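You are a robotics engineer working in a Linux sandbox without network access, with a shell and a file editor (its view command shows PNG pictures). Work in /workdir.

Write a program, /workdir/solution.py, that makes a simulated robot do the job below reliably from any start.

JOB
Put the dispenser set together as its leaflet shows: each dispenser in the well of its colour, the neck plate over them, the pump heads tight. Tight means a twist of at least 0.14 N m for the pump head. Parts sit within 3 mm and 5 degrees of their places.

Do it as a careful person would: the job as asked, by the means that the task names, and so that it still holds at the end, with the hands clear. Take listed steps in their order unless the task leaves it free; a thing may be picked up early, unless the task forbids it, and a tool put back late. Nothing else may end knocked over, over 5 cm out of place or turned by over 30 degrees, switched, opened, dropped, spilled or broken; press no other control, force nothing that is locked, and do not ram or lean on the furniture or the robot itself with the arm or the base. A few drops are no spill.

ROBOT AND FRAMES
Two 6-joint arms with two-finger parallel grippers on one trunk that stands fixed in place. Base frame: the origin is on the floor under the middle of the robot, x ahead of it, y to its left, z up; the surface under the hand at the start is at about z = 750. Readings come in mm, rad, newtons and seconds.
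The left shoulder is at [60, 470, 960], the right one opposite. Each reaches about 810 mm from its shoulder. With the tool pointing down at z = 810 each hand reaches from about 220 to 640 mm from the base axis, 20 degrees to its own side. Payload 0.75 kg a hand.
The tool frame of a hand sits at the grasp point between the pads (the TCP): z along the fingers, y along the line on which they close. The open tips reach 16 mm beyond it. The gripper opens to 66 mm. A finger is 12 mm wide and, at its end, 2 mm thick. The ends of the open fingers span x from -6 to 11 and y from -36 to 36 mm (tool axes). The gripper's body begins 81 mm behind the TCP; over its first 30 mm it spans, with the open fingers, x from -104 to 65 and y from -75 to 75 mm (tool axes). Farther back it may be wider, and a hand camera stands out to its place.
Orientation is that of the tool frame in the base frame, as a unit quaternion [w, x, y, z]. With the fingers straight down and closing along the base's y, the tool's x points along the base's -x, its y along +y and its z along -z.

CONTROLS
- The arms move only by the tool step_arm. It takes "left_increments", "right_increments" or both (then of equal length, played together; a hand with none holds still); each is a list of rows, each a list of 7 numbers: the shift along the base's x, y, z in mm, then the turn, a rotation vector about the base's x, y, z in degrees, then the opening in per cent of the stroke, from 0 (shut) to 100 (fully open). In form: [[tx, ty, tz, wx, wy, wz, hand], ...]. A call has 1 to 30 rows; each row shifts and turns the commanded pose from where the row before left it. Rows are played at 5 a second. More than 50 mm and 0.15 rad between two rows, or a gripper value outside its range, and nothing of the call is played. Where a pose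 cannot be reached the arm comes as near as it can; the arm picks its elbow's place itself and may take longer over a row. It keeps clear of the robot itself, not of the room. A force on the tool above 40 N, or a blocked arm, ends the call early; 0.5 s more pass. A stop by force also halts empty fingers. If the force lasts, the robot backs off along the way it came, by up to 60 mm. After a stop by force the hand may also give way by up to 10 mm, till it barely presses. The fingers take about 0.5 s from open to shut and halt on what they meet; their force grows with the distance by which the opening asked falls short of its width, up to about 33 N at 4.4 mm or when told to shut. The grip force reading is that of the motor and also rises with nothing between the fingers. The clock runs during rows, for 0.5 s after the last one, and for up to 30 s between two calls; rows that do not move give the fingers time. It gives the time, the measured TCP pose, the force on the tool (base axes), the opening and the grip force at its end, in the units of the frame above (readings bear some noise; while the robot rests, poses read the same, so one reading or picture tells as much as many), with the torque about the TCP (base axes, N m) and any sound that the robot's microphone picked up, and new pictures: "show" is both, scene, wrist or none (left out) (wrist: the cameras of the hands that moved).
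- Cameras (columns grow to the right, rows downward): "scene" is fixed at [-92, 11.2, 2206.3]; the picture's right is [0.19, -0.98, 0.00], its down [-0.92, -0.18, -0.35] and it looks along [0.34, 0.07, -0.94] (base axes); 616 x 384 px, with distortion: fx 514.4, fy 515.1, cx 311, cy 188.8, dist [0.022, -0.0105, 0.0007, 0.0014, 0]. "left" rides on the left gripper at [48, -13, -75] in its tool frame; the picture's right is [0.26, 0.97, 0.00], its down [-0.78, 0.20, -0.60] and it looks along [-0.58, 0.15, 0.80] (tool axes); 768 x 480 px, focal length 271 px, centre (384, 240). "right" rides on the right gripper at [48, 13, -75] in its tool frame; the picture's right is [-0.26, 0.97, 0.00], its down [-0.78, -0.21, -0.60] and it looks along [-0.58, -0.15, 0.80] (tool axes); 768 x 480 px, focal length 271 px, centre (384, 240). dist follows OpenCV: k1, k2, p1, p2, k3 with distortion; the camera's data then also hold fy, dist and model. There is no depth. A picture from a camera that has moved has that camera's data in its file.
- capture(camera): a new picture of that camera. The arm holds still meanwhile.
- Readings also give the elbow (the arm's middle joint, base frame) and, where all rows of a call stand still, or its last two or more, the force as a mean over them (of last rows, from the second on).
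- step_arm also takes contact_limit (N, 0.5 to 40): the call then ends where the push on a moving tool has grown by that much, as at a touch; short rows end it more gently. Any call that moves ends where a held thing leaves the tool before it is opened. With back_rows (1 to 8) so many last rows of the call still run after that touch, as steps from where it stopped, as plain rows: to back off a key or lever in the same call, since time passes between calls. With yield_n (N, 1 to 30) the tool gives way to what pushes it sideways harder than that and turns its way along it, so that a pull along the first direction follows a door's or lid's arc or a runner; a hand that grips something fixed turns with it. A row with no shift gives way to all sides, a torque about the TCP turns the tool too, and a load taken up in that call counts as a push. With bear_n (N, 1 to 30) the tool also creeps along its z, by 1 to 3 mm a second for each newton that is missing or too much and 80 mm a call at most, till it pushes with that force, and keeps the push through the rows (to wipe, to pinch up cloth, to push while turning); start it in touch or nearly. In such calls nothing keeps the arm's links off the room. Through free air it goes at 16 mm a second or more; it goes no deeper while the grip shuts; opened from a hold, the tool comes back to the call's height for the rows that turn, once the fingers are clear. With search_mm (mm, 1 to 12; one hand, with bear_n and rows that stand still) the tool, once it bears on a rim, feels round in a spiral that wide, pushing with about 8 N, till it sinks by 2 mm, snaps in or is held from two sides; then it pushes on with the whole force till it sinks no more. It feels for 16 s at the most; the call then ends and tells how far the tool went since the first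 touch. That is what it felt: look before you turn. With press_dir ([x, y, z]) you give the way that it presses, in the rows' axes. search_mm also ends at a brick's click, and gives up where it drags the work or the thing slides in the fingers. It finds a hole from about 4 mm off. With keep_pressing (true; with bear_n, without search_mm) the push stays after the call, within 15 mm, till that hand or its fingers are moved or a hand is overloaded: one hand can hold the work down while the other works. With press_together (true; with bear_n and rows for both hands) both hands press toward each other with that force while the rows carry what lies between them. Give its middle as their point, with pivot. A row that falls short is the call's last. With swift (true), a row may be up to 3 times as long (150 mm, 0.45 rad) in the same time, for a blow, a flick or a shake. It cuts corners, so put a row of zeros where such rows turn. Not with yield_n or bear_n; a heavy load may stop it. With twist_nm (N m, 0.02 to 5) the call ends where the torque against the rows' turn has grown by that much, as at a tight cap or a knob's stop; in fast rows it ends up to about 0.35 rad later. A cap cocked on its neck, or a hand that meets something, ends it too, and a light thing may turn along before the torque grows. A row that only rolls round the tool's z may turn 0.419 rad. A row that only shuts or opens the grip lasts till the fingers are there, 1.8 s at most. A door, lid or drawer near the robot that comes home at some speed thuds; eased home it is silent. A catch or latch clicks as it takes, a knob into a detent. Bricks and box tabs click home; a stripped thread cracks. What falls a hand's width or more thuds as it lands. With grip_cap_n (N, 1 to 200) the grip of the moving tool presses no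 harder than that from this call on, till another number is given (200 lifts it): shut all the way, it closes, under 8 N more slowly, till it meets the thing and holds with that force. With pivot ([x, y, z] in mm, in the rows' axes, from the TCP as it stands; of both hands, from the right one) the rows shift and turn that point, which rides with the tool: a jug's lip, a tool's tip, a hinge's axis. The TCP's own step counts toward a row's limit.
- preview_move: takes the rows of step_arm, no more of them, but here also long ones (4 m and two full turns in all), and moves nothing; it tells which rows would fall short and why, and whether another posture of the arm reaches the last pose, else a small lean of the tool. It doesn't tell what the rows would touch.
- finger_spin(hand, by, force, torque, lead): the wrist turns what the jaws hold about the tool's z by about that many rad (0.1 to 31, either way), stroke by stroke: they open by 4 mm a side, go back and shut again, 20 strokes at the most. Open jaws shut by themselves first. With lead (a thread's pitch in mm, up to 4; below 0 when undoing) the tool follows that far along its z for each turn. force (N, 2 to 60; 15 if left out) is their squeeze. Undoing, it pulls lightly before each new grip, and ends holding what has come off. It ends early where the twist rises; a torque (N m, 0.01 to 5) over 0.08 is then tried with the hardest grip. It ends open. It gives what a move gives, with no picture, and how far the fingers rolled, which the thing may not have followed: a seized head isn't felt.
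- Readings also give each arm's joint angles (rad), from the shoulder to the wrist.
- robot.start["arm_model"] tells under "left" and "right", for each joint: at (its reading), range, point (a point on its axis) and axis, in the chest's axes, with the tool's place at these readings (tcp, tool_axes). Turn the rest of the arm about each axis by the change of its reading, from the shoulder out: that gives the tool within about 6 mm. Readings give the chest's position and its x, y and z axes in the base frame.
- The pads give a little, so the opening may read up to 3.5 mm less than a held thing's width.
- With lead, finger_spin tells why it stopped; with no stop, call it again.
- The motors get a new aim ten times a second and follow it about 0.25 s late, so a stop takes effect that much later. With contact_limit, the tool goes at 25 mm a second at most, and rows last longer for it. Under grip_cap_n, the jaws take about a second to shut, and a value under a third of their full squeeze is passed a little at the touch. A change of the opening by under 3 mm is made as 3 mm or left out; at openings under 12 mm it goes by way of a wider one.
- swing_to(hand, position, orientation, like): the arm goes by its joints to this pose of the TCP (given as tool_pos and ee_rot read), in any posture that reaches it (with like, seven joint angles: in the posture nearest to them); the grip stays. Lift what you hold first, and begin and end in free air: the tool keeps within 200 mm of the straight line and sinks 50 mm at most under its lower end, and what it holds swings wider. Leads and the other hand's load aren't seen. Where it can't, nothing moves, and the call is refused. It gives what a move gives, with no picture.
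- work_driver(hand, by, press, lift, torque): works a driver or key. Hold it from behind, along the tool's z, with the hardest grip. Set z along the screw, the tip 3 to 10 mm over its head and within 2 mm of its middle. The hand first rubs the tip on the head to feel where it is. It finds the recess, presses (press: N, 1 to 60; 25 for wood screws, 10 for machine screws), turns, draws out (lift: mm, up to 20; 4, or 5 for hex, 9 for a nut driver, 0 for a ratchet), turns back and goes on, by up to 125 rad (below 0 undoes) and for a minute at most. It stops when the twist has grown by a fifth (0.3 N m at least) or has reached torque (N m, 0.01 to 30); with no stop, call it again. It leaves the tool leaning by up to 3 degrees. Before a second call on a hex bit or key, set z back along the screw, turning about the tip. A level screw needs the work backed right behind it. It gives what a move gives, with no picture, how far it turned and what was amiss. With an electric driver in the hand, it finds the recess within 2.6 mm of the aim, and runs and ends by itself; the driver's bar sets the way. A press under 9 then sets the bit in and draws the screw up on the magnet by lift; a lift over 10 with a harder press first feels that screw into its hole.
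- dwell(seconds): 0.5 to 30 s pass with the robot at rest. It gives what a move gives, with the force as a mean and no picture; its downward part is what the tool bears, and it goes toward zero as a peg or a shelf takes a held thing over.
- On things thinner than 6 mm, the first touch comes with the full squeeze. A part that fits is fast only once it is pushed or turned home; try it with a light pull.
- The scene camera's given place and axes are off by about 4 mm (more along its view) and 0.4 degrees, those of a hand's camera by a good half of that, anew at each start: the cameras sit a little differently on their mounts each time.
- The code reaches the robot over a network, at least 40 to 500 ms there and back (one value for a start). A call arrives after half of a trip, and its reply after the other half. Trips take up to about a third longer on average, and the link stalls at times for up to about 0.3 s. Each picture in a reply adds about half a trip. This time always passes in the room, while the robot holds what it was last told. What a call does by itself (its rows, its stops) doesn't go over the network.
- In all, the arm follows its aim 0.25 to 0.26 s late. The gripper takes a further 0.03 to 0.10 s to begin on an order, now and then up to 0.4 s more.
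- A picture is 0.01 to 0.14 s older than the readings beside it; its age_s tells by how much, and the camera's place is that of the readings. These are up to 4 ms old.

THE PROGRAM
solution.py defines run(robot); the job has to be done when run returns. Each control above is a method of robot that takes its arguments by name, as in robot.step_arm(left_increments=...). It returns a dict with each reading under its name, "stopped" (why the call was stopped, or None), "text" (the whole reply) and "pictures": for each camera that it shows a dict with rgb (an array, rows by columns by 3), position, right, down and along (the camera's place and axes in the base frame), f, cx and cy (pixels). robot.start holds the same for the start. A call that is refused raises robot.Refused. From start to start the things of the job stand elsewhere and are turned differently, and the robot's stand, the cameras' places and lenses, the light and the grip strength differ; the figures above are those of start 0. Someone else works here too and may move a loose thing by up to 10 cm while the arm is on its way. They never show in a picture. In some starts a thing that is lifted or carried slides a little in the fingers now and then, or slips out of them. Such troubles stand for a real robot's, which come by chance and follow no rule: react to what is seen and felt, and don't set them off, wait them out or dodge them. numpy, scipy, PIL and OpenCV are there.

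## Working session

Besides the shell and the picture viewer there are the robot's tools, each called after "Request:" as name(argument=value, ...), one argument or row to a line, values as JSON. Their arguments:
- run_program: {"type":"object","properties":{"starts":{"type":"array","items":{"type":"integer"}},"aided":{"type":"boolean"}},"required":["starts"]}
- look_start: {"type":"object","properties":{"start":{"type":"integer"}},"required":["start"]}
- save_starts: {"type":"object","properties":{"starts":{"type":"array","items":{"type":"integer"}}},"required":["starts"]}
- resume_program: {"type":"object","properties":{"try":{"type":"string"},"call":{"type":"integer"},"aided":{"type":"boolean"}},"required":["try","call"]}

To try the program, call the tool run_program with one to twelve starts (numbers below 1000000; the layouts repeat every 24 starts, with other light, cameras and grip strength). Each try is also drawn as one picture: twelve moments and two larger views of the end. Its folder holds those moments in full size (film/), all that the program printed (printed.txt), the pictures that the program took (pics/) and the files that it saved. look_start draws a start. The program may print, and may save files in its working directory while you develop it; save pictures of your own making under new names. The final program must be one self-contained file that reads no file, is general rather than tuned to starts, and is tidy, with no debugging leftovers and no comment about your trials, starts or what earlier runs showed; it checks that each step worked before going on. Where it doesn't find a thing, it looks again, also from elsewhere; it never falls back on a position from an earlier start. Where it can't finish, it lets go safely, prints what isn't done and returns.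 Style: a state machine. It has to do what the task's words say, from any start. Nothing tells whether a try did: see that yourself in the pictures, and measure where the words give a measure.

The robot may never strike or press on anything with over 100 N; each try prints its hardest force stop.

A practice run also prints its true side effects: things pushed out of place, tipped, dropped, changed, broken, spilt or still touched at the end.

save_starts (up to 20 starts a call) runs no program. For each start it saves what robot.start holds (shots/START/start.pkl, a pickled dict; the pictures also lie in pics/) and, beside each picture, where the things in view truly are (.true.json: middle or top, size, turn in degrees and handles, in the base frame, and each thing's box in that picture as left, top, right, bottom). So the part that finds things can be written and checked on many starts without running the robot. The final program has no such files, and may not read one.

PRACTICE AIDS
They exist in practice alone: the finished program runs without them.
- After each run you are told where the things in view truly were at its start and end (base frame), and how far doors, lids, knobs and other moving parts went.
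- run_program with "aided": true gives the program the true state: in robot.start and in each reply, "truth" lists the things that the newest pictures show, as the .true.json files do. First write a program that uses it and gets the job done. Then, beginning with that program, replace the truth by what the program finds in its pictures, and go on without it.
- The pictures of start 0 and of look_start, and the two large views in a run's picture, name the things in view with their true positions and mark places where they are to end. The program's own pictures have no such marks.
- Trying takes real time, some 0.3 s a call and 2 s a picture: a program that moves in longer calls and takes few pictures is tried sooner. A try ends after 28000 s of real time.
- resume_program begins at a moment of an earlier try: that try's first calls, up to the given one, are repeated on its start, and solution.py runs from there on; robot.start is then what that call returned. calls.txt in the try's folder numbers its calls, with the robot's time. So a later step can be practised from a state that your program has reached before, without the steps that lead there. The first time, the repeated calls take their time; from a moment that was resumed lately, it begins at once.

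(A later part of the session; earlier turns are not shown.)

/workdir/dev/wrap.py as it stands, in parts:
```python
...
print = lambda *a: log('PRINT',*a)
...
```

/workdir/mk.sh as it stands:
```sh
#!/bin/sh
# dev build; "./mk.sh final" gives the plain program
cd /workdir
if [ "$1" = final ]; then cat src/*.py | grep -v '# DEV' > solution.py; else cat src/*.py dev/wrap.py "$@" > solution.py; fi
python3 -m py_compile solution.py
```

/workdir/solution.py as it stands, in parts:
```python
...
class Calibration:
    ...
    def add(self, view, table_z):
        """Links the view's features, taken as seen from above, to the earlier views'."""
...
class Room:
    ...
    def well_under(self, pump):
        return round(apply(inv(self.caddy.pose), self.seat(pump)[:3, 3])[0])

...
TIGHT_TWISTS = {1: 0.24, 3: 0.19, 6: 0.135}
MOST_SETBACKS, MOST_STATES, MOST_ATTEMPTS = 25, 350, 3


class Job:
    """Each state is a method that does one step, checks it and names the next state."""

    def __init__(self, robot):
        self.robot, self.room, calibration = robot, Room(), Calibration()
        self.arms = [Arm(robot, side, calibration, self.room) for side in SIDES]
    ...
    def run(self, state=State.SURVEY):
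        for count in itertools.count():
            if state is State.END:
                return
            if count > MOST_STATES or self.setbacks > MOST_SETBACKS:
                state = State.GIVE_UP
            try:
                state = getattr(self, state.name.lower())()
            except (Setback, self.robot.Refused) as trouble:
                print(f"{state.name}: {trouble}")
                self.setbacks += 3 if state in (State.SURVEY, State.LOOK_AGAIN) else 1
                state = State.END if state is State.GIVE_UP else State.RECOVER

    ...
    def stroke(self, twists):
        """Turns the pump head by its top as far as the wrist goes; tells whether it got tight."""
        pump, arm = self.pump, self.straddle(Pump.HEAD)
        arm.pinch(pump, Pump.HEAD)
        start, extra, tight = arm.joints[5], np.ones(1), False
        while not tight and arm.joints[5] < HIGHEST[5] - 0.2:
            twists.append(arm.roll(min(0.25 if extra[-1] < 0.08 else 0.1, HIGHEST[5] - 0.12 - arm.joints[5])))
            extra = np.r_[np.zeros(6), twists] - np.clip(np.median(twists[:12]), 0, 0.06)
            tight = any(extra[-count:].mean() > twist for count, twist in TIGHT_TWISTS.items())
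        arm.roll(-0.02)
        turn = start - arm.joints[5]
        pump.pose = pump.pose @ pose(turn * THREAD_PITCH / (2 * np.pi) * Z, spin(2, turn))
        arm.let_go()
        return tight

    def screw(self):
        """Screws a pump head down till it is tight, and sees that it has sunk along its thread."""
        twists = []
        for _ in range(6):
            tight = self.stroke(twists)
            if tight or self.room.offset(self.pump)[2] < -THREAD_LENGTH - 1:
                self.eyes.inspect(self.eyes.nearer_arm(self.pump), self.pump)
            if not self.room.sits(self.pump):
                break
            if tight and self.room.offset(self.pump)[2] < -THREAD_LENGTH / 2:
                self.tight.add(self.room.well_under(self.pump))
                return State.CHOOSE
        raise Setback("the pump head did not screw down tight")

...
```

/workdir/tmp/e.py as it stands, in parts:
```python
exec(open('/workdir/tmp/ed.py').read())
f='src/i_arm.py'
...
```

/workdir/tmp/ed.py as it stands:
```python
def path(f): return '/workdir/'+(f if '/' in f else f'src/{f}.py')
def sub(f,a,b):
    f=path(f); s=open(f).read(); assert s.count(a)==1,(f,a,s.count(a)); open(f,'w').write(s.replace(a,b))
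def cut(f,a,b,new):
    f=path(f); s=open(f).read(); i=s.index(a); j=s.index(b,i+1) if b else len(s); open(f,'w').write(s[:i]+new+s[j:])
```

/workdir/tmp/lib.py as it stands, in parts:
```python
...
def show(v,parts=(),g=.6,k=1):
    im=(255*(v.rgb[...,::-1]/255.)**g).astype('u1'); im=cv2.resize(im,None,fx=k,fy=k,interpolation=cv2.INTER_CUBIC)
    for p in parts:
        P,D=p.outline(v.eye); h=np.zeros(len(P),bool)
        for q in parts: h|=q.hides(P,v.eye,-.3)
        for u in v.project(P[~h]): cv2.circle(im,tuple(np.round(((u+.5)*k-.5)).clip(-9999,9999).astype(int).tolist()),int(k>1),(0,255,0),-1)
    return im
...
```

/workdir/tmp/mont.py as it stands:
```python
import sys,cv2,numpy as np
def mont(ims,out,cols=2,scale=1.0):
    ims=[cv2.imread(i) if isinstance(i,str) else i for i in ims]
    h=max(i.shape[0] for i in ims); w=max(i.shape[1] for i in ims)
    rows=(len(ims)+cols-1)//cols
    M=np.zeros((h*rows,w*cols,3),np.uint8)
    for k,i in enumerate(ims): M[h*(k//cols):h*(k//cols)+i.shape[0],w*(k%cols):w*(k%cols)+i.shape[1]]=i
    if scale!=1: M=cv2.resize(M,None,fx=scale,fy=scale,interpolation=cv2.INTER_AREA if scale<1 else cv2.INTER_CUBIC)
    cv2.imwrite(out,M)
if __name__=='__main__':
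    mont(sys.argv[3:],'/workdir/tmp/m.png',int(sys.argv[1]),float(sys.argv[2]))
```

Request:
run_program(
  starts=[217,219,221,224,225,226,232,235,236,239],
)

```text
start 217: the program ran to its end; ended at 2294 s after 1415 calls; force stops 0; side effects: none; picture: runs/038_start217/film.png
truly, at the start (base frame, mm): dispenser caddy middle [499.0, 27.0, 779.0], turned -105.0 degrees; shampoo dispenser middle [458.0, 405.0, 806.0], turned 174.0 degrees; shower gel dispenser middle [449.0, 200.0, 814.0], turned -176.0 degrees; body lotion dispenser middle [357.0, 340.0, 814.0], turned 35.0 degrees; neck plate middle [327.0, 77.0, 761.0], turned -81.0 degrees; pump head middle [378.0, -172.0, 764.0], turned -109.0 degrees; pump head middle [529.0, 154.0, 774.0], turned 154.0 degrees; pump head middle [501.0, -137.0, 774.0], turned 65.0 degrees; work board middle [452.0, 100.0, 785.0], turned -90.0 degrees; blue towel middle [437.0, -312.0, 771.0], its own corners [[443.0, -267.0, 753.0], [511.0, -379.0, 753.0], [442.0, -430.0, 758.0], [334.0, -227.0, 754.0]], 29% lying open; white box middle [712.0, -50.0, 825.0], turned -93.0 degrees; dispenser set leaflet middle [635.0, 585.0, 883.0], turned -90.0 degrees
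truly, at the end (base frame, mm): dispenser caddy middle [370.0, 86.0, 779.0], turned -91.0 degrees; shampoo dispenser middle [371.0, 144.0, 822.0], turned 178.0 degrees; shower gel dispenser middle [371.0, 86.0, 822.0], turned -1.0 degrees; body lotion dispenser middle [369.0, 27.0, 822.0], turned -2.0 degrees; neck plate middle [370.0, 85.0, 858.0], turned -91.0 degrees; pump head middle [365.0, 26.0, 857.0], turned -70.0 degrees; pump head middle [372.0, 91.0, 857.0], turned 163.0 degrees; pump head middle [374.0, 140.0, 857.0], turned 39.0 degrees; blue towel middle [437.0, -312.0, 771.0], its own corners [[443.0, -267.0, 753.0], [511.0, -379.0, 753.0], [442.0, -430.0, 758.0], [334.0, -227.0, 754.0]], 29% lying open; yellow t-shirt middle [423.0, 674.0, 784.0], its own corners (two of the hem, then the upper outer ends) [[327.0, 642.0, 753.0], [419.0, 639.0, 751.0], [492.0, 602.0, 754.0], [389.0, 769.0, 751.0]], the middle of its top edge [518.0, 714.0, 761.0], 23% lying open
The dispenser set is put together.

start 219: the program ran to its end; ended at 2052 s after 1266 calls; force stops 0; side effects: none; picture: runs/038_start219/film.png
truly, at the start (base frame, mm): dispenser caddy middle [534.0, 69.0, 779.0], turned -91.0 degrees; shampoo dispenser middle [587.0, 257.0, 814.0], turned -17.0 degrees; shower gel dispenser middle [444.0, 183.0, 814.0], turned -155.0 degrees; body lotion dispenser middle [505.0, 310.0, 814.0], turned -105.0 degrees; neck plate middle [454.0, 47.0, 762.0], turned 94.0 degrees; pump head middle [513.0, -103.0, 775.0], turned -146.0 degrees; pump head middle [368.0, -6.0, 770.0], turned 60.0 degrees; pump head middle [566.0, -71.0, 774.0], turned 64.0 degrees; work board middle [489.0, 70.0, 785.0], turned -91.0 degrees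; blue towel middle [487.0, -312.0, 771.0], its own corners [[493.0, -267.0, 753.0], [561.0, -379.0, 753.0], [492.0, -430.0, 758.0], [384.0, -227.0, 754.0]], 29% lying open
truly, at the end (base frame, mm): dispenser caddy middle [419.0, 115.0, 779.0], turned -98.0 degrees; shampoo dispenser middle [426.0, 173.0, 822.0], turned -9.0 degrees; shower gel dispenser middle [419.0, 115.0, 822.0], turned -98.0 degrees; body lotion dispenser middle [411.0, 58.0, 822.0], turned -9.0 degrees; neck plate middle [419.0, 115.0, 858.0], turned 82.0 degrees; pump head middle [411.0, 53.0, 857.0], turned 1.0 degrees; pump head middle [421.0, 119.0, 857.0], turned 154.0 degrees; pump head middle [429.0, 169.0, 857.0], turned 31.0 degrees; blue towel middle [487.0, -312.0, 771.0], its own corners [[493.0, -267.0, 753.0], [561.0, -379.0, 753.0], [492.0, -430.0, 758.0], [384.0, -227.0, 754.0]], 29% lying open; yellow t-shirt middle [473.0, 674.0, 784.0], its own corners (two of the hem, then the upper outer ends) [[377.0, 642.0, 753.0], [469.0, 639.0, 751.0], [542.0, 602.0, 754.0], [439.0, 769.0, 751.0]], the middle of its top edge [568.0, 714.0, 761.0], 23% lying open
RELEASE: the pump head is not where it was
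The dispenser set is put together.

start 221: the program ran to its end; ended at 1809 s after 1106 calls; force stops 0; side effects: none; picture: runs/038_start221/film.png
truly, at the start (base frame, mm): dispenser caddy middle [387.0, -34.0, 779.0], turned -103.0 degrees; shampoo dispenser middle [307.0, 115.0, 814.0], turned 89.0 degrees; shower gel dispenser middle [435.0, 108.0, 814.0], turned -132.0 degrees; body lotion dispenser middle [413.0, 207.0, 814.0], turned 162.0 degrees; neck plate middle [242.0, 18.0, 762.0], turned -90.0 degrees; pump head middle [285.0, -96.0, 770.0], turned -3.0 degrees; pump head middle [283.0, 14.0, 769.0], turned -5.0 degrees; pump head middle [436.0, -260.0, 767.0], turned 40.0 degrees; work board middle [352.0, 0.0, 785.0], turned -90.0 degrees; white box middle [612.0, -150.0, 825.0], turned -93.0 degrees; blue towel middle [337.0, -412.0, 771.0], its own corners [[343.0, -367.0, 753.0], [411.0, -479.0, 753.0], [342.0, -530.0, 758.0], [234.0, -327.0, 754.0]], 29% lying open
truly, at the end (base frame, mm): dispenser caddy middle [386.0, -34.0, 779.0], turned -103.0 degrees; shampoo dispenser middle [399.0, 23.0, 822.0], turned -14.0 degrees; shower gel dispenser middle [386.0, -33.0, 822.0], turned -103.0 degrees; body lotion dispenser middle [373.0, -90.0, 822.0], turned 76.0 degrees; neck plate middle [385.0, -34.0, 858.0], turned -103.0 degrees; pump head middle [376.0, -87.0, 857.0], turned 130.0 degrees; pump head middle [387.0, -29.0, 857.0], turned 169.0 degrees; pump head middle [400.0, 27.0, 857.0], turned 163.0 degrees; blue towel middle [337.0, -412.0, 771.0], its own corners [[343.0, -367.0, 753.0], [411.0, -479.0, 753.0], [342.0, -530.0, 758.0], [234.0, -327.0, 754.0]], 29% lying open; yellow t-shirt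 middle [323.0, 574.0, 784.0], its own corners (two of the hem, then the upper outer ends) [[227.0, 542.0, 753.0], [319.0, 539.0, 751.0], [392.0, 502.0, 754.0], [289.0, 669.0, 751.0]], the middle of its top edge [418.0, 614.0, 761.0], 23% lying open; dispenser set leaflet middle [535.0, 485.0, 883.0], turned -90.0 degrees
The dispenser set is put together.

start 224: the program ran to its end; ended at 1892 s after 1192 calls; force stops 0; side effects: none; picture: runs/038_start224/film.png
truly, at the start (base frame, mm): dispenser caddy middle [430.0, -44.0, 779.0], turned -91.0 degrees; shampoo dispenser middle [437.0, 89.0, 814.0], turned 93.0 degrees; shower gel dispenser middle [567.0, 59.0, 772.0], turned -44.0 degrees; body lotion dispenser middle [359.0, 151.0, 814.0], turned 148.0 degrees; neck plate middle [306.0, 1.0, 762.0], turned 100.0 degrees; pump head middle [330.0, -266.0, 814.0], turned 169.0 degrees; pump head middle [381.0, -201.0, 774.0], turned 61.0 degrees; pump head middle [369.0, -66.0, 770.0], turned -3.0 degrees; work board middle [385.0, -43.0, 785.0], turned -91.0 degrees
truly, at the end (base frame, mm): dispenser caddy middle [400.0, -35.0, 779.0], turned -79.0 degrees; shampoo dispenser middle [389.0, 22.0, 822.0], turned -170.0 degrees; shower gel dispenser middle [400.0, -34.0, 822.0], turned 101.0 degrees; body lotion dispenser middle [411.0, -91.0, 822.0], turned 100.0 degrees; neck plate middle [400.0, -34.0, 858.0], turned -79.0 degrees; pump head middle [407.0, -91.0, 857.0], turned -99.0 degrees; pump head middle [391.0, 19.0, 857.0], turned 36.0 degrees; pump head middle [401.0, -29.0, 857.0], turned 177.0 degrees; yellow t-shirt middle [373.0, 524.0, 784.0], its own corners (two of the hem, then the upper outer ends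) [[277.0, 492.0, 753.0], [369.0, 489.0, 751.0], [442.0, 452.0, 754.0], [339.0, 619.0, 751.0]], the middle of its top edge [468.0, 564.0, 761.0], 23% lying open; blue towel middle [387.0, -462.0, 771.0], its own corners [[393.0, -417.0, 753.0], [461.0, -529.0, 753.0], [392.0, -580.0, 758.0], [284.0, -377.0, 754.0]], 29% lying open; dispenser set leaflet middle [587.0, 456.0, 883.0], turned -92.0 degrees; work board middle [385.0, -43.0, 785.0], turned -91.0 degrees
PICK: no free way for the arm
The dispenser set is put together.

start 225: the program ran to its end; ended at 1768 s after 1108 calls; force stops 0; side effects: none; picture: runs/038_start225/film.png
truly, at the start (base frame, mm): dispenser caddy middle [418.0, 69.0, 779.0], turned 79.0 degrees; shampoo dispenser middle [507.0, 285.0, 814.0], turned -7.0 degrees; shower gel dispenser middle [361.0, 359.0, 772.0], turned 74.0 degrees; body lotion dispenser middle [358.0, 237.0, 814.0], turned -27.0 degrees; neck plate middle [332.0, -65.0, 762.0], turned 0.0 degrees; pump head middle [321.0, -88.0, 784.0], turned -110.0 degrees; pump head middle [401.0, -124.0, 771.0], turned -109.0 degrees; pump head middle [349.0, -229.0, 762.0], turned -115.0 degrees; work board middle [402.0, 50.0, 785.0], turned -90.0 degrees; blue towel middle [387.0, -362.0, 771.0], its own corners [[393.0, -317.0, 753.0], [461.0, -429.0, 753.0], [392.0, -480.0, 758.0], [284.0, -277.0, 754.0]], 29% lying open
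truly, at the end (base frame, mm): dispenser caddy middle [399.0, 78.0, 779.0], turned 59.0 degrees; shampoo dispenser middle [369.0, 28.0, 822.0], turned 148.0 degrees; shower gel dispenser middle [398.0, 78.0, 822.0], turned 149.0 degrees; body lotion dispenser middle [429.0, 128.0, 822.0], turned 148.0 degrees; neck plate middle [399.0, 78.0, 858.0], turned -121.0 degrees; pump head middle [401.0, 81.0, 857.0], turned 138.0 degrees; pump head middle [369.0, 33.0, 857.0], turned 174.0 degrees; pump head middle [432.0, 124.0, 857.0], turned 40.0 degrees; blue towel middle [387.0, -361.0, 771.0], its own corners [[393.0, -317.0, 753.0], [461.0, -429.0, 753.0], [392.0, -480.0, 758.0], [281.0, -277.0, 754.0]], 29% lying open; yellow t-shirt middle [373.0, 624.0, 784.0], its own corners (two of the hem, then the upper outer ends) [[277.0, 592.0, 753.0], [369.0, 589.0, 751.0], [442.0, 552.0, 754.0], [339.0, 719.0, 751.0]], the middle of its top edge [468.0, 664.0, 761.0], 23% lying open; dispenser set leaflet middle [584.0, 561.0, 883.0], turned -89.0 degrees
The dispenser set is put together.

start 226: the program ran to its end; ended at 2393 s after 1272 calls; force stops 0; side effects: none; picture: runs/038_start226/film.png
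truly, at the start (base frame, mm): dispenser caddy middle [407.0, 159.0, 779.0], turned 34.0 degrees; shampoo dispenser middle [588.0, 289.0, 772.0], turned -88.0 degrees; shower gel dispenser middle [296.0, 349.0, 814.0], turned 78.0 degrees; body lotion dispenser middle [405.0, 317.0, 814.0], turned 82.0 degrees; neck plate middle [407.0, -43.0, 762.0], turned -14.0 degrees; pump head middle [274.0, -51.0, 769.0], turned -142.0 degrees; pump head middle [320.0, 12.0, 770.0], turned -161.0 degrees; pump head middle [432.0, -172.0, 765.0], turned -97.0 degrees; work board middle [402.0, 100.0, 785.0], turned -90.0 degrees; blue towel middle [387.0, -312.0, 771.0], its own corners [[393.0, -267.0, 753.0], [461.0, -379.0, 753.0], [392.0, -430.0, 758.0], [284.0, -227.0, 754.0]], 29% lying open
truly, at the end (base frame, mm): dispenser caddy middle [408.0, 160.0, 779.0], turned 33.0 degrees; shampoo dispenser middle [359.0, 128.0, 822.0], turned -58.0 degrees; shower gel dispenser middle [408.0, 160.0, 822.0], turned -147.0 degrees; body lotion dispenser middle [456.0, 191.0, 822.0], turned -58.0 degrees; neck plate middle [408.0, 160.0, 858.0], turned -146.0 degrees; pump head middle [461.0, 190.0, 857.0], turned 73.0 degrees; pump head middle [412.0, 157.0, 857.0], turned 48.0 degrees; pump head middle [354.0, 128.0, 857.0], turned -93.0 degrees; blue towel middle [387.0, -312.0, 771.0], its own corners [[393.0, -267.0, 753.0], [461.0, -379.0, 753.0], [392.0, -430.0, 758.0], [284.0, -227.0, 754.0]], 29% lying open; yellow t-shirt middle [373.0, 674.0, 784.0], its own corners (two of the hem, then the upper outer ends) [[277.0, 642.0, 753.0], [369.0, 639.0, 751.0], [442.0, 602.0, 754.0], [339.0, 769.0, 751.0]], the middle of its top edge [468.0, 714.0, 761.0], 23% lying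 open; dispenser set leaflet middle [575.0, 594.0, 883.0], turned -90.0 degrees
LIFT: the left arm was stopped: stopped in row 3 (left hand): the held thing left the tool; the commanded pose is now the measured one
PICK: the neck plate has been moved
The dispenser set is put together.

start 232: the program ran to its end; ended at 2158 s after 1196 calls; force stops 0; side effects: none; picture: runs/038_start232/film.png
truly, at the start (base frame, mm): dispenser caddy middle [534.0, 82.0, 779.0], turned -89.0 degrees; shampoo dispenser middle [505.0, 208.0, 814.0], turned 177.0 degrees; shower gel dispenser middle [420.0, 203.0, 814.0], turned -60.0 degrees; body lotion dispenser middle [598.0, 282.0, 814.0], turned 162.0 degrees; neck plate middle [415.0, -7.0, 762.0], turned -47.0 degrees; pump head middle [425.0, 91.0, 770.0], turned -52.0 degrees; pump head middle [495.0, -191.0, 762.0], turned -104.0 degrees; pump head middle [496.0, -51.0, 784.0], turned -64.0 degrees; work board middle [489.0, 81.0, 785.0], turned -89.0 degrees; blue towel middle [487.0, -312.0, 771.0], its own corners [[493.0, -267.0, 753.0], [561.0, -379.0, 753.0], [492.0, -430.0, 758.0], [384.0, -227.0, 754.0]], 29% lying open
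truly, at the end (base frame, mm): dispenser caddy middle [455.0, 99.0, 779.0], turned -127.0 degrees; shampoo dispenser middle [489.0, 145.0, 822.0], turned 142.0 degrees; shower gel dispenser middle [454.0, 99.0, 822.0], turned 143.0 degrees; body lotion dispenser middle [420.0, 52.0, 822.0], turned 142.0 degrees; neck plate middle [455.0, 99.0, 858.0], turned -127.0 degrees; pump head middle [457.0, 96.0, 857.0], turned 46.0 degrees; pump head middle [420.0, 57.0, 857.0], turned 179.0 degrees; pump head middle [492.0, 142.0, 857.0], turned 34.0 degrees; blue towel middle [487.0, -312.0, 771.0], its own corners [[493.0, -267.0, 753.0], [561.0, -379.0, 753.0], [492.0, -430.0, 758.0], [384.0, -227.0, 754.0]], 29% lying open
The dispenser set is put together.

start 235: the program ran to its end; ended at 2057 s after 1195 calls; force stops 0; side effects: none; picture: runs/038_start235/film.png
truly, at the start (base frame, mm): dispenser caddy middle [423.0, 72.0, 779.0], turned -96.0 degrees; shampoo dispenser middle [505.0, 199.0, 814.0], turned -48.0 degrees; shower gel dispenser middle [339.0, 214.0, 814.0], turned 76.0 degrees; body lotion dispenser middle [413.0, 294.0, 814.0], turned 88.0 degrees; neck plate middle [310.0, 74.0, 762.0], turned -113.0 degrees; pump head middle [358.0, -23.0, 775.0], turned -73.0 degrees; pump head middle [288.0, -182.0, 770.0], turned -150.0 degrees; pump head middle [476.0, -108.0, 773.0], turned 74.0 degrees; work board middle [402.0, 50.0, 785.0], turned -90.0 degrees; blue towel middle [387.0, -362.0, 771.0], its own corners [[393.0, -317.0, 753.0], [461.0, -429.0, 753.0], [392.0, -480.0, 758.0], [284.0, -277.0, 754.0]], 29% lying open; white box middle [662.0, -100.0, 825.0], turned -93.0 degrees; dispenser set leaflet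 middle [585.0, 535.0, 883.0], turned -90.0 degrees
truly, at the end (base frame, mm): dispenser caddy middle [336.0, 106.0, 779.0], turned -98.0 degrees; shampoo dispenser middle [343.0, 163.0, 822.0], turned 81.0 degrees; shower gel dispenser middle [336.0, 106.0, 822.0], turned 81.0 degrees; body lotion dispenser middle [328.0, 48.0, 822.0], turned 171.0 degrees; neck plate middle [336.0, 105.0, 858.0], turned 82.0 degrees; pump head middle [331.0, 107.0, 857.0], turned -102.0 degrees; pump head middle [339.0, 164.0, 857.0], turned -103.0 degrees; pump head middle [323.0, 47.0, 857.0], turned -74.0 degrees; blue towel middle [387.0, -362.0, 771.0], its own corners [[393.0, -317.0, 753.0], [461.0, -429.0, 753.0], [392.0, -480.0, 758.0], [284.0, -277.0, 754.0]], 29% lying open; yellow t-shirt middle [373.0, 624.0, 784.0], its own corners (two of the hem, then the upper outer ends) [[277.0, 592.0, 753.0], [369.0, 589.0, 751.0], [442.0, 552.0, 754.0], [339.0, 719.0, 751.0]], the middle of its top edge [468.0, 664.0, 761.0], 23% lying open; dispenser set leaflet middle [585.0, 535.0, 883.0], turned -90.0 degrees
PICK: the pump head is not where it was
RELEASE: the pump head is not where it was
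The dispenser set is put together.

start 236: the program ran to its end; ended at 1957 s after 1162 calls; force stops 0; side effects: none; picture: runs/038_start236/film.png
truly, at the start (base frame, mm): dispenser caddy middle [491.0, -11.0, 779.0], turned -89.0 degrees; shampoo dispenser middle [622.0, 145.0, 772.0], turned 84.0 degrees; shower gel dispenser middle [379.0, 103.0, 814.0], turned -61.0 degrees; body lotion dispenser middle [487.0, 135.0, 814.0], turned 122.0 degrees; neck plate middle [323.0, -51.0, 761.0], turned 98.0 degrees; pump head middle [408.0, 11.0, 770.0], turned -174.0 degrees; pump head middle [427.0, -242.0, 813.0], turned -124.0 degrees; pump head middle [445.0, -136.0, 773.0], turned -32.0 degrees; work board middle [446.0, -12.0, 785.0], turned -89.0 degrees; blue towel middle [437.0, -412.0, 771.0], its own corners [[443.0, -367.0, 753.0], [511.0, -479.0, 753.0], [442.0, -530.0, 758.0], [334.0, -327.0, 754.0]], 29% lying open; white box middle [712.0, -150.0, 825.0], turned -93.0 degrees
truly, at the end (base frame, mm): dispenser caddy middle [424.0, 125.0, 779.0], turned -61.0 degrees; shampoo dispenser middle [396.0, 176.0, 822.0], turned 117.0 degrees; shower gel dispenser middle [423.0, 125.0, 822.0], turned 29.0 degrees; body lotion dispenser middle [451.0, 74.0, 822.0], turned 117.0 degrees; neck plate middle [423.0, 125.0, 858.0], turned -61.0 degrees; pump head middle [421.0, 129.0, 857.0], turned -144.0 degrees; pump head middle [452.0, 70.0, 857.0], turned 10.0 degrees; pump head middle [397.0, 181.0, 857.0], turned 166.0 degrees; blue towel middle [437.0, -412.0, 771.0], its own corners [[443.0, -367.0, 753.0], [511.0, -479.0, 753.0], [442.0, -530.0, 758.0], [334.0, -327.0, 754.0]], 29% lying open; yellow t-shirt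 middle [423.0, 574.0, 784.0], its own corners (two of the hem, then the upper outer ends) [[327.0, 542.0, 753.0], [419.0, 539.0, 751.0], [492.0, 502.0, 754.0], [389.0, 669.0, 751.0]], the middle of its top edge [518.0, 614.0, 761.0], 23% lying open; dispenser set leaflet middle [626.0, 487.0, 883.0], turned -90.0 degrees
The dispenser set is put together.

start 239: the program ran to its end; ended at 1983 s after 1180 calls; force stops 0; side effects: none; picture: runs/038_start239/film.png
truly, at the start (base frame, mm): dispenser caddy middle [493.0, -33.0, 779.0], turned -54.0 degrees; shampoo dispenser middle [467.0, 194.0, 814.0], turned 157.0 degrees; shower gel dispenser middle [382.0, 100.0, 814.0], turned -177.0 degrees; body lotion dispenser middle [386.0, 259.0, 772.0], turned 105.0 degrees; neck plate middle [382.0, -50.0, 762.0], turned -90.0 degrees; pump head middle [541.0, -347.0, 766.0], turned 117.0 degrees; pump head middle [468.0, -196.0, 770.0], turned 89.0 degrees; pump head middle [331.0, -177.0, 770.0], turned 70.0 degrees; work board middle [452.0, -50.0, 785.0], turned -90.0 degrees; blue towel middle [437.0, -462.0, 771.0], its own corners [[443.0, -417.0, 753.0], [511.0, -529.0, 753.0], [442.0, -580.0, 758.0], [334.0, -377.0, 754.0]], 29% lying open
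truly, at the end (base frame, mm): dispenser caddy middle [399.0, -40.0, 779.0], turned -78.0 degrees; shampoo dispenser middle [386.0, 17.0, 822.0], turned 11.0 degrees; shower gel dispenser middle [398.0, -40.0, 822.0], turned 102.0 degrees; body lotion dispenser middle [411.0, -97.0, 822.0], turned 101.0 degrees; neck plate middle [398.0, -40.0, 858.0], turned -78.0 degrees; pump head middle [387.0, 21.0, 857.0], turned 174.0 degrees; pump head middle [414.0, -93.0, 857.0], turned 145.0 degrees; pump head middle [399.0, -35.0, 857.0], turned 168.0 degrees; yellow t-shirt middle [423.0, 524.0, 784.0], its own corners (two of the hem, then the upper outer ends) [[327.0, 492.0, 753.0], [419.0, 489.0, 751.0], [492.0, 452.0, 754.0], [389.0, 619.0, 751.0]], the middle of its top edge [518.0, 564.0, 761.0], 23% lying open; blue towel middle [437.0, -462.0, 771.0], its own corners [[443.0, -417.0, 753.0], [511.0, -529.0, 753.0], [442.0, -580.0, 758.0], [334.0, -377.0, 754.0]], 29% lying open; dispenser set leaflet middle [635.0, 435.0, 883.0], turned -90.0 degrees
The dispenser set is put together.
```

```bash
cd /workdir && cat tmp/ends.py && python3 tmp/ends.py 038 2
```

```text
import glob,sys,cv2,numpy as np
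sys.path.insert(0,'/workdir/tmp')
from mont import mont
ims=[]
for d in sorted(glob.glob(f'/workdir/runs/{sys.argv[1]}*')):
    F=sorted(glob.glob(d+'/pics/*.png'),key=lambda f:int(f.split('/')[-1].split('_')[0]))
    im=cv2.imread(F[-int(sys.argv[2])])[0:270,180:590]; im=(255*(im/255.)**.75).astype('u1')
    cv2.putText(im,d[-3:],(4,18),0,.6,(0,0,255),2); ims.append(im)
mont(ims,'/workdir/tmp/m.jpg',4,.95)
```

View /workdir/tmp/m.jpg

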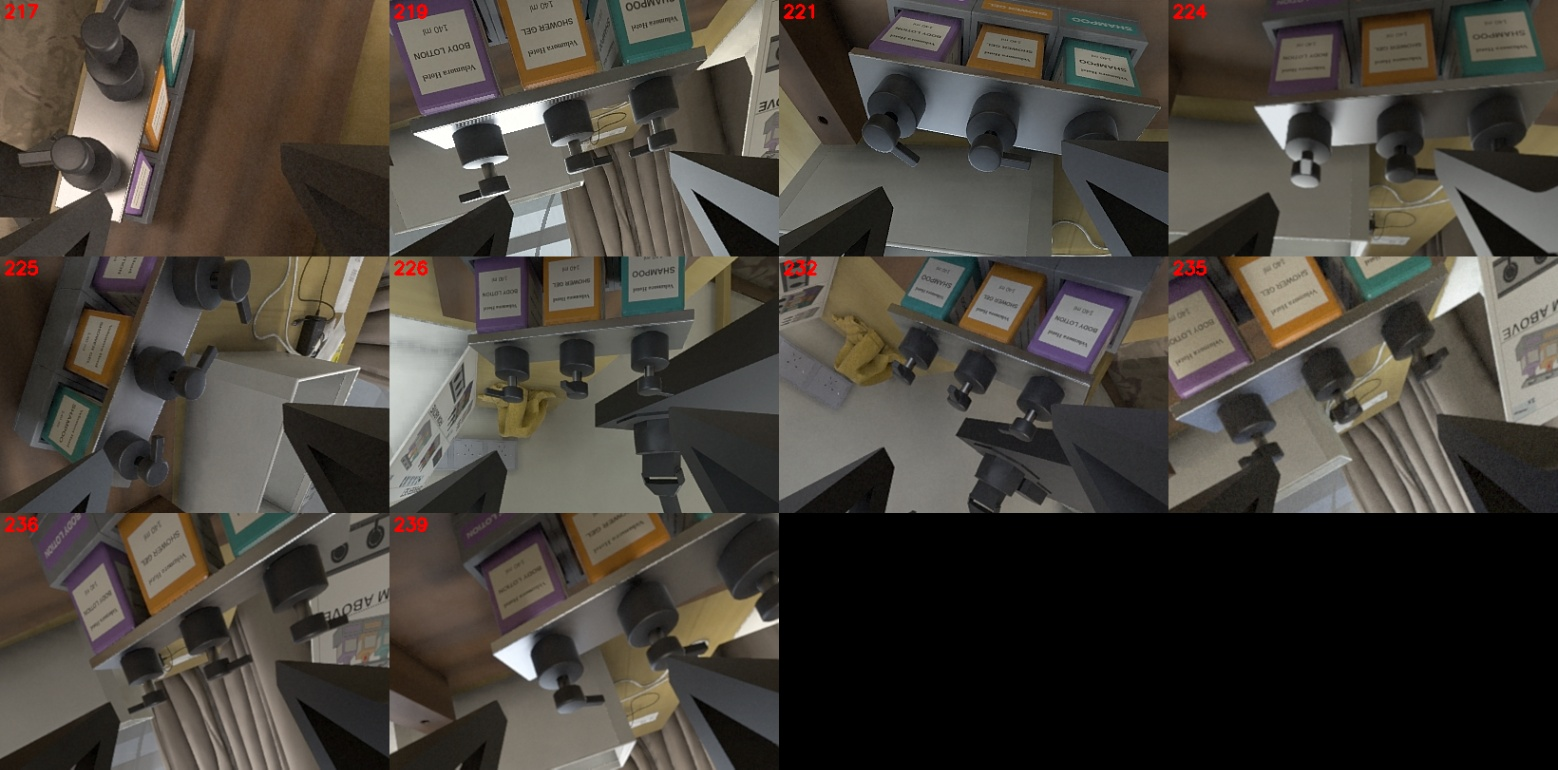

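View /workdir/runs/038_start225/film.png

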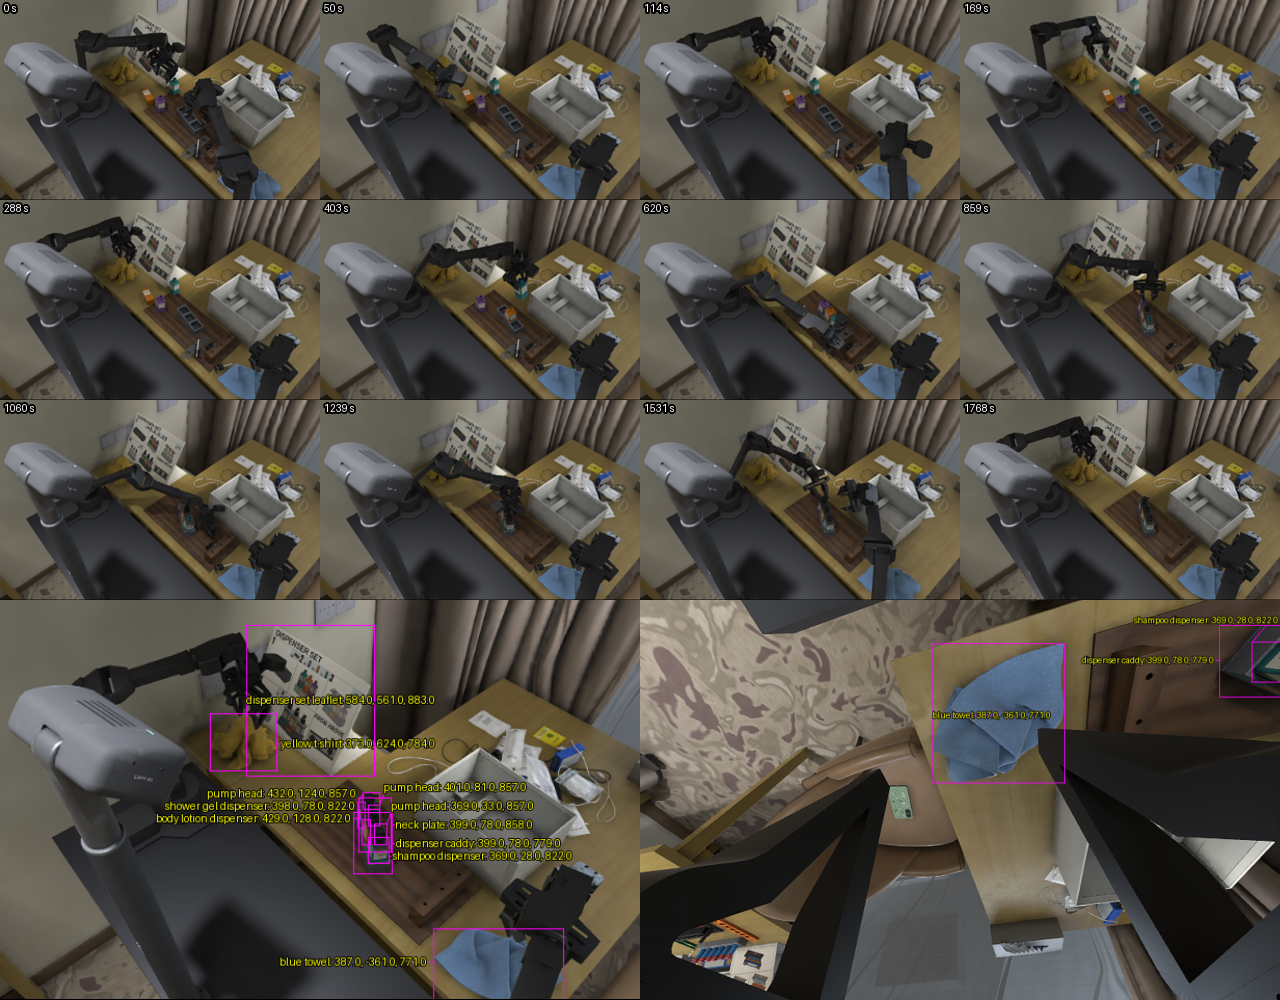

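```bash
cd /workdir && cat tmp/tw.py; python3 tmp/tw.py 037 | cut -c1-230; head -c 600 runs/038_start225/calls.txt; ls runs/038_start225
```

```text
import glob,sys,re
for r in sorted(glob.glob(f'/workdir/runs/{sys.argv[1]}*')):
    L=[l for l in open(r+'/log.txt')]
    tw=[];out=[]
    for l in L:
        m=re.match(r'((?: -?\d+)+)\s',l)
        if m: tw+=m[1].split()
        if 'stroke tight' in l:
            if 'True' in l: out.append(' '.join(tw[-6:])+' '+l.split()[-1])
            tw=[]
        if 'screwed' in l: out[-1]+=' '+l.split()[1]+' '+l.split()[-1]
    print(r[-3:],' | '.join(out))
170 3 8 21 27 27 12 z-5.8 z-6.0 z857.0 | 5 7 19 26 26 18 z-5.9 z-5.6 z857.0 | 3 12 21 27 27 20 z-6.7 z-6.4 z857.0
193 3 16 25 23 29 23 z-6.2 z-6.2 z857.0 | 5 6 17 24 26 14 z-6.3 z-6.0 z857.0 | 29 27 z-6.0 z-5.9 z857.0
195 6 21 22 27 36 25 z-5.9 z-6.2 z857.0 | 7 13 14 21 28 19 z-6.1 z-5.9 z857.0 | 3 3 20 27 16 z-6.2 z-5.6 z857.0
197 4 11 24 27 27 11 z-6.2 z-6.2 z857.0 | 26 24 z-5.8 z-6.1 z857.0 | 24 27 33 20 z-6.3 z-5.4 z857.0
200 
201 8 8 15 26 26 19 z-6.1 z-5.9 z857.0 | 3 8 17 24 27 17 z-5.9 z-5.7 z857.0 | 7 19 20 27 36 28 z-6.9 z-6.5 z857.0
202 5 21 24 28 27 z-6.1 z-6.6 z857.0 | 3 10 23 28 29 31 z-5.6 z-5.9 z857.0 | 6 7 22 28 30 18 z-5.8 z-6.7 z857.0
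207 18 21 17 16 22 14 z-6.7 z-6.6 z857.0 | 19 20 15 21 23 15 z-6.7 z-6.7 z857.0 | 23 17 -1 z-5.7 z-5.7 z857.0
208 6 11 25 27 25 18 z-6.4 z-6.8 z857.0 | 4 6 23 22 23 19 z-5.8 z-6.2 z857.0 | 11 22 24 18 25 14 z-6.2 z-6.4 z857.0
211 7 8 23 25 29 19 z-5.6 z-6.0 z857.0 | 9 11 14 17 28 25 z-5.8 z-5.2 z857.0
212 2 21 27 25 30 18 z-6.2 z-6.3 z857.0 | 27 27 32 z-5.9 z-6.0 z857.0 | 23 24 19 z-6.5 z-6.4 z857.0
214 20 17 20 26 25 6 z-6.1 z-5.5 z857.0 | 20 24 21 16 23 9 z-5.6 z-6.0 z857.0 | 11 16 18 24 23 6 z-6.0 z-6.2 z857.0
1 0.1 s capture
2 0.3 s capture
3 1.7 s step_arm
4 4.9 s step_arm
5 11.6 s step_arm
6 12.8 s step_arm
7 12.8 s capture
8 19.6 s step_arm
9 25.8 s step_arm
10 25.9 s capture
11 32.6 s step_arm
12 35.8 s step_arm
13 35.9 s capture
14 39.6 s step_arm
15 43.2 s step_arm
16 43.3 s capture
17 50.0 s step_arm
18 50.8 s step_arm
19 51.0 s capture
20 53.5 s step_arm
21 53.6 s capture
22 58.3 s step_arm
23 61.4 s step_arm
24 61.6 s capture
25 68.3 s step_arm
26 69.1 s step_arm
27 69.2 s capture
28 75.5 s step_arm
29 75.6 s capture
30 80.1 s step_arm
31 84.6 s step_arm
32 84.9 s capture
33 91.6 s step_arcalls.txt
film
film.png
pics
printed.txt
solution.py
```

```bash
cd /workdir && python3 - <<'E'
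exec(open('tmp/ed.py').read())
sub('l_job','''MOST_SETBACKS, MOST_STATES, MOST_ATTEMPTS = 25, 350, 3

''','''MOST_SETBACKS, MOST_STATES, MOST_ATTEMPTS = 25, 350, 3


def over_free_turning(twists):
    """Twist readings less the friction that the first of them show."""
    return np.array(twists) - np.clip(np.median(twists[:12]), 0, 0.06)

''')
sub('l_job','''            extra = np.r_[np.zeros(6), twists] - np.clip(np.median(twists[:12]), 0, 0.06)
            tight = any(extra[-count:].mean() > twist for count, twist in TIGHT_TWISTS.items())
''','''            extra = over_free_turning(twists)
            tight = any(len(extra) >= count and extra[-count:].mean() > twist for count, twist in TIGHT_TWISTS.items())
''')
sub('l_job','''                self.tight.add(self.room.well_under(self.pump))
''','''                self.tight.add(self.room.well_under(self.pump))
                print(f"A pump head is tight, with a twist of {over_free_turning(twists).max():.2f} N m.")
''')
sub('l_job','''(Setback, self.robot.Refused) as''','''(Setback, self.robot.Refused, ValueError, IndexError) as''')
E
./mk.sh final && cp -r src bak/src14 && cp solution.py bak/final14.py && awk 'length>120' solution.py | wc -l; grep -n -i "trial\|earlier run\|debug\|TODO\|open(\|pickle\|truth" solution.py; grep -n "#" solution.py | grep -v "# ----" | cut -c1-170
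```

```text
0
23:# Lengths are in mm, angles in rad, and a pose is a 4 x 4 matrix.
122:# Joints: base turn, shoulder, elbow, forearm roll, wrist bend, tool roll.
130:SAG = np.array([0, 1.3, 1.6, 0, 0, 0])  # how far the joints hang below their aims, in units of their friction
210:# A solid is a row: centre, half sizes, and 1 if it is a rod along z, 0 if a box.
211:# An edge sample is a row: point and direction. A ball is a row: centre and radius.
313:# Slices through a finger, in tool axes: z, least x, greatest x, thickness.
359:Use = enum.Enum("Use", "SEAT CARRY DRAG")  # what a grip has to be good for
826:SURE = 0.78  # the merit from which a find counts
974:# Shares of an outline that lie on edges if a part is not there, if it may be, and if it surely is.
1080:# Heights of the parts' origins over the caddy's when they sit; a pump head before it is screwed down.
1202:TOUCH, STRAIN = 4.0, 25.0  # N against a motion: that bear out a contact, and that end it in any case
1203:PATIENCE = 8.0  # how far the aim may run on ahead of a hand that is held back
1204:CARE = np.array([1, 1, 0.45, 45, 45, 45])  # how much the errors of a pose count
1205:APPROACH = 50.0  # how far behind a grasp the straight approach begins
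1206:RELEASE = 12.0  # how much wider the fingers open to let go
1778:RUN_UP = 8.0  # the drop over which a part is brought into line
1779:UPRIGHT_REACH = 568.0  # how far from its shoulder a hand works well pointing straight down
1780:HANDY = 24.0  # the merit below which a move is cramped
2056:# For a number of last readings, the mean twist (N m) over that of turning freely that means tight.
```

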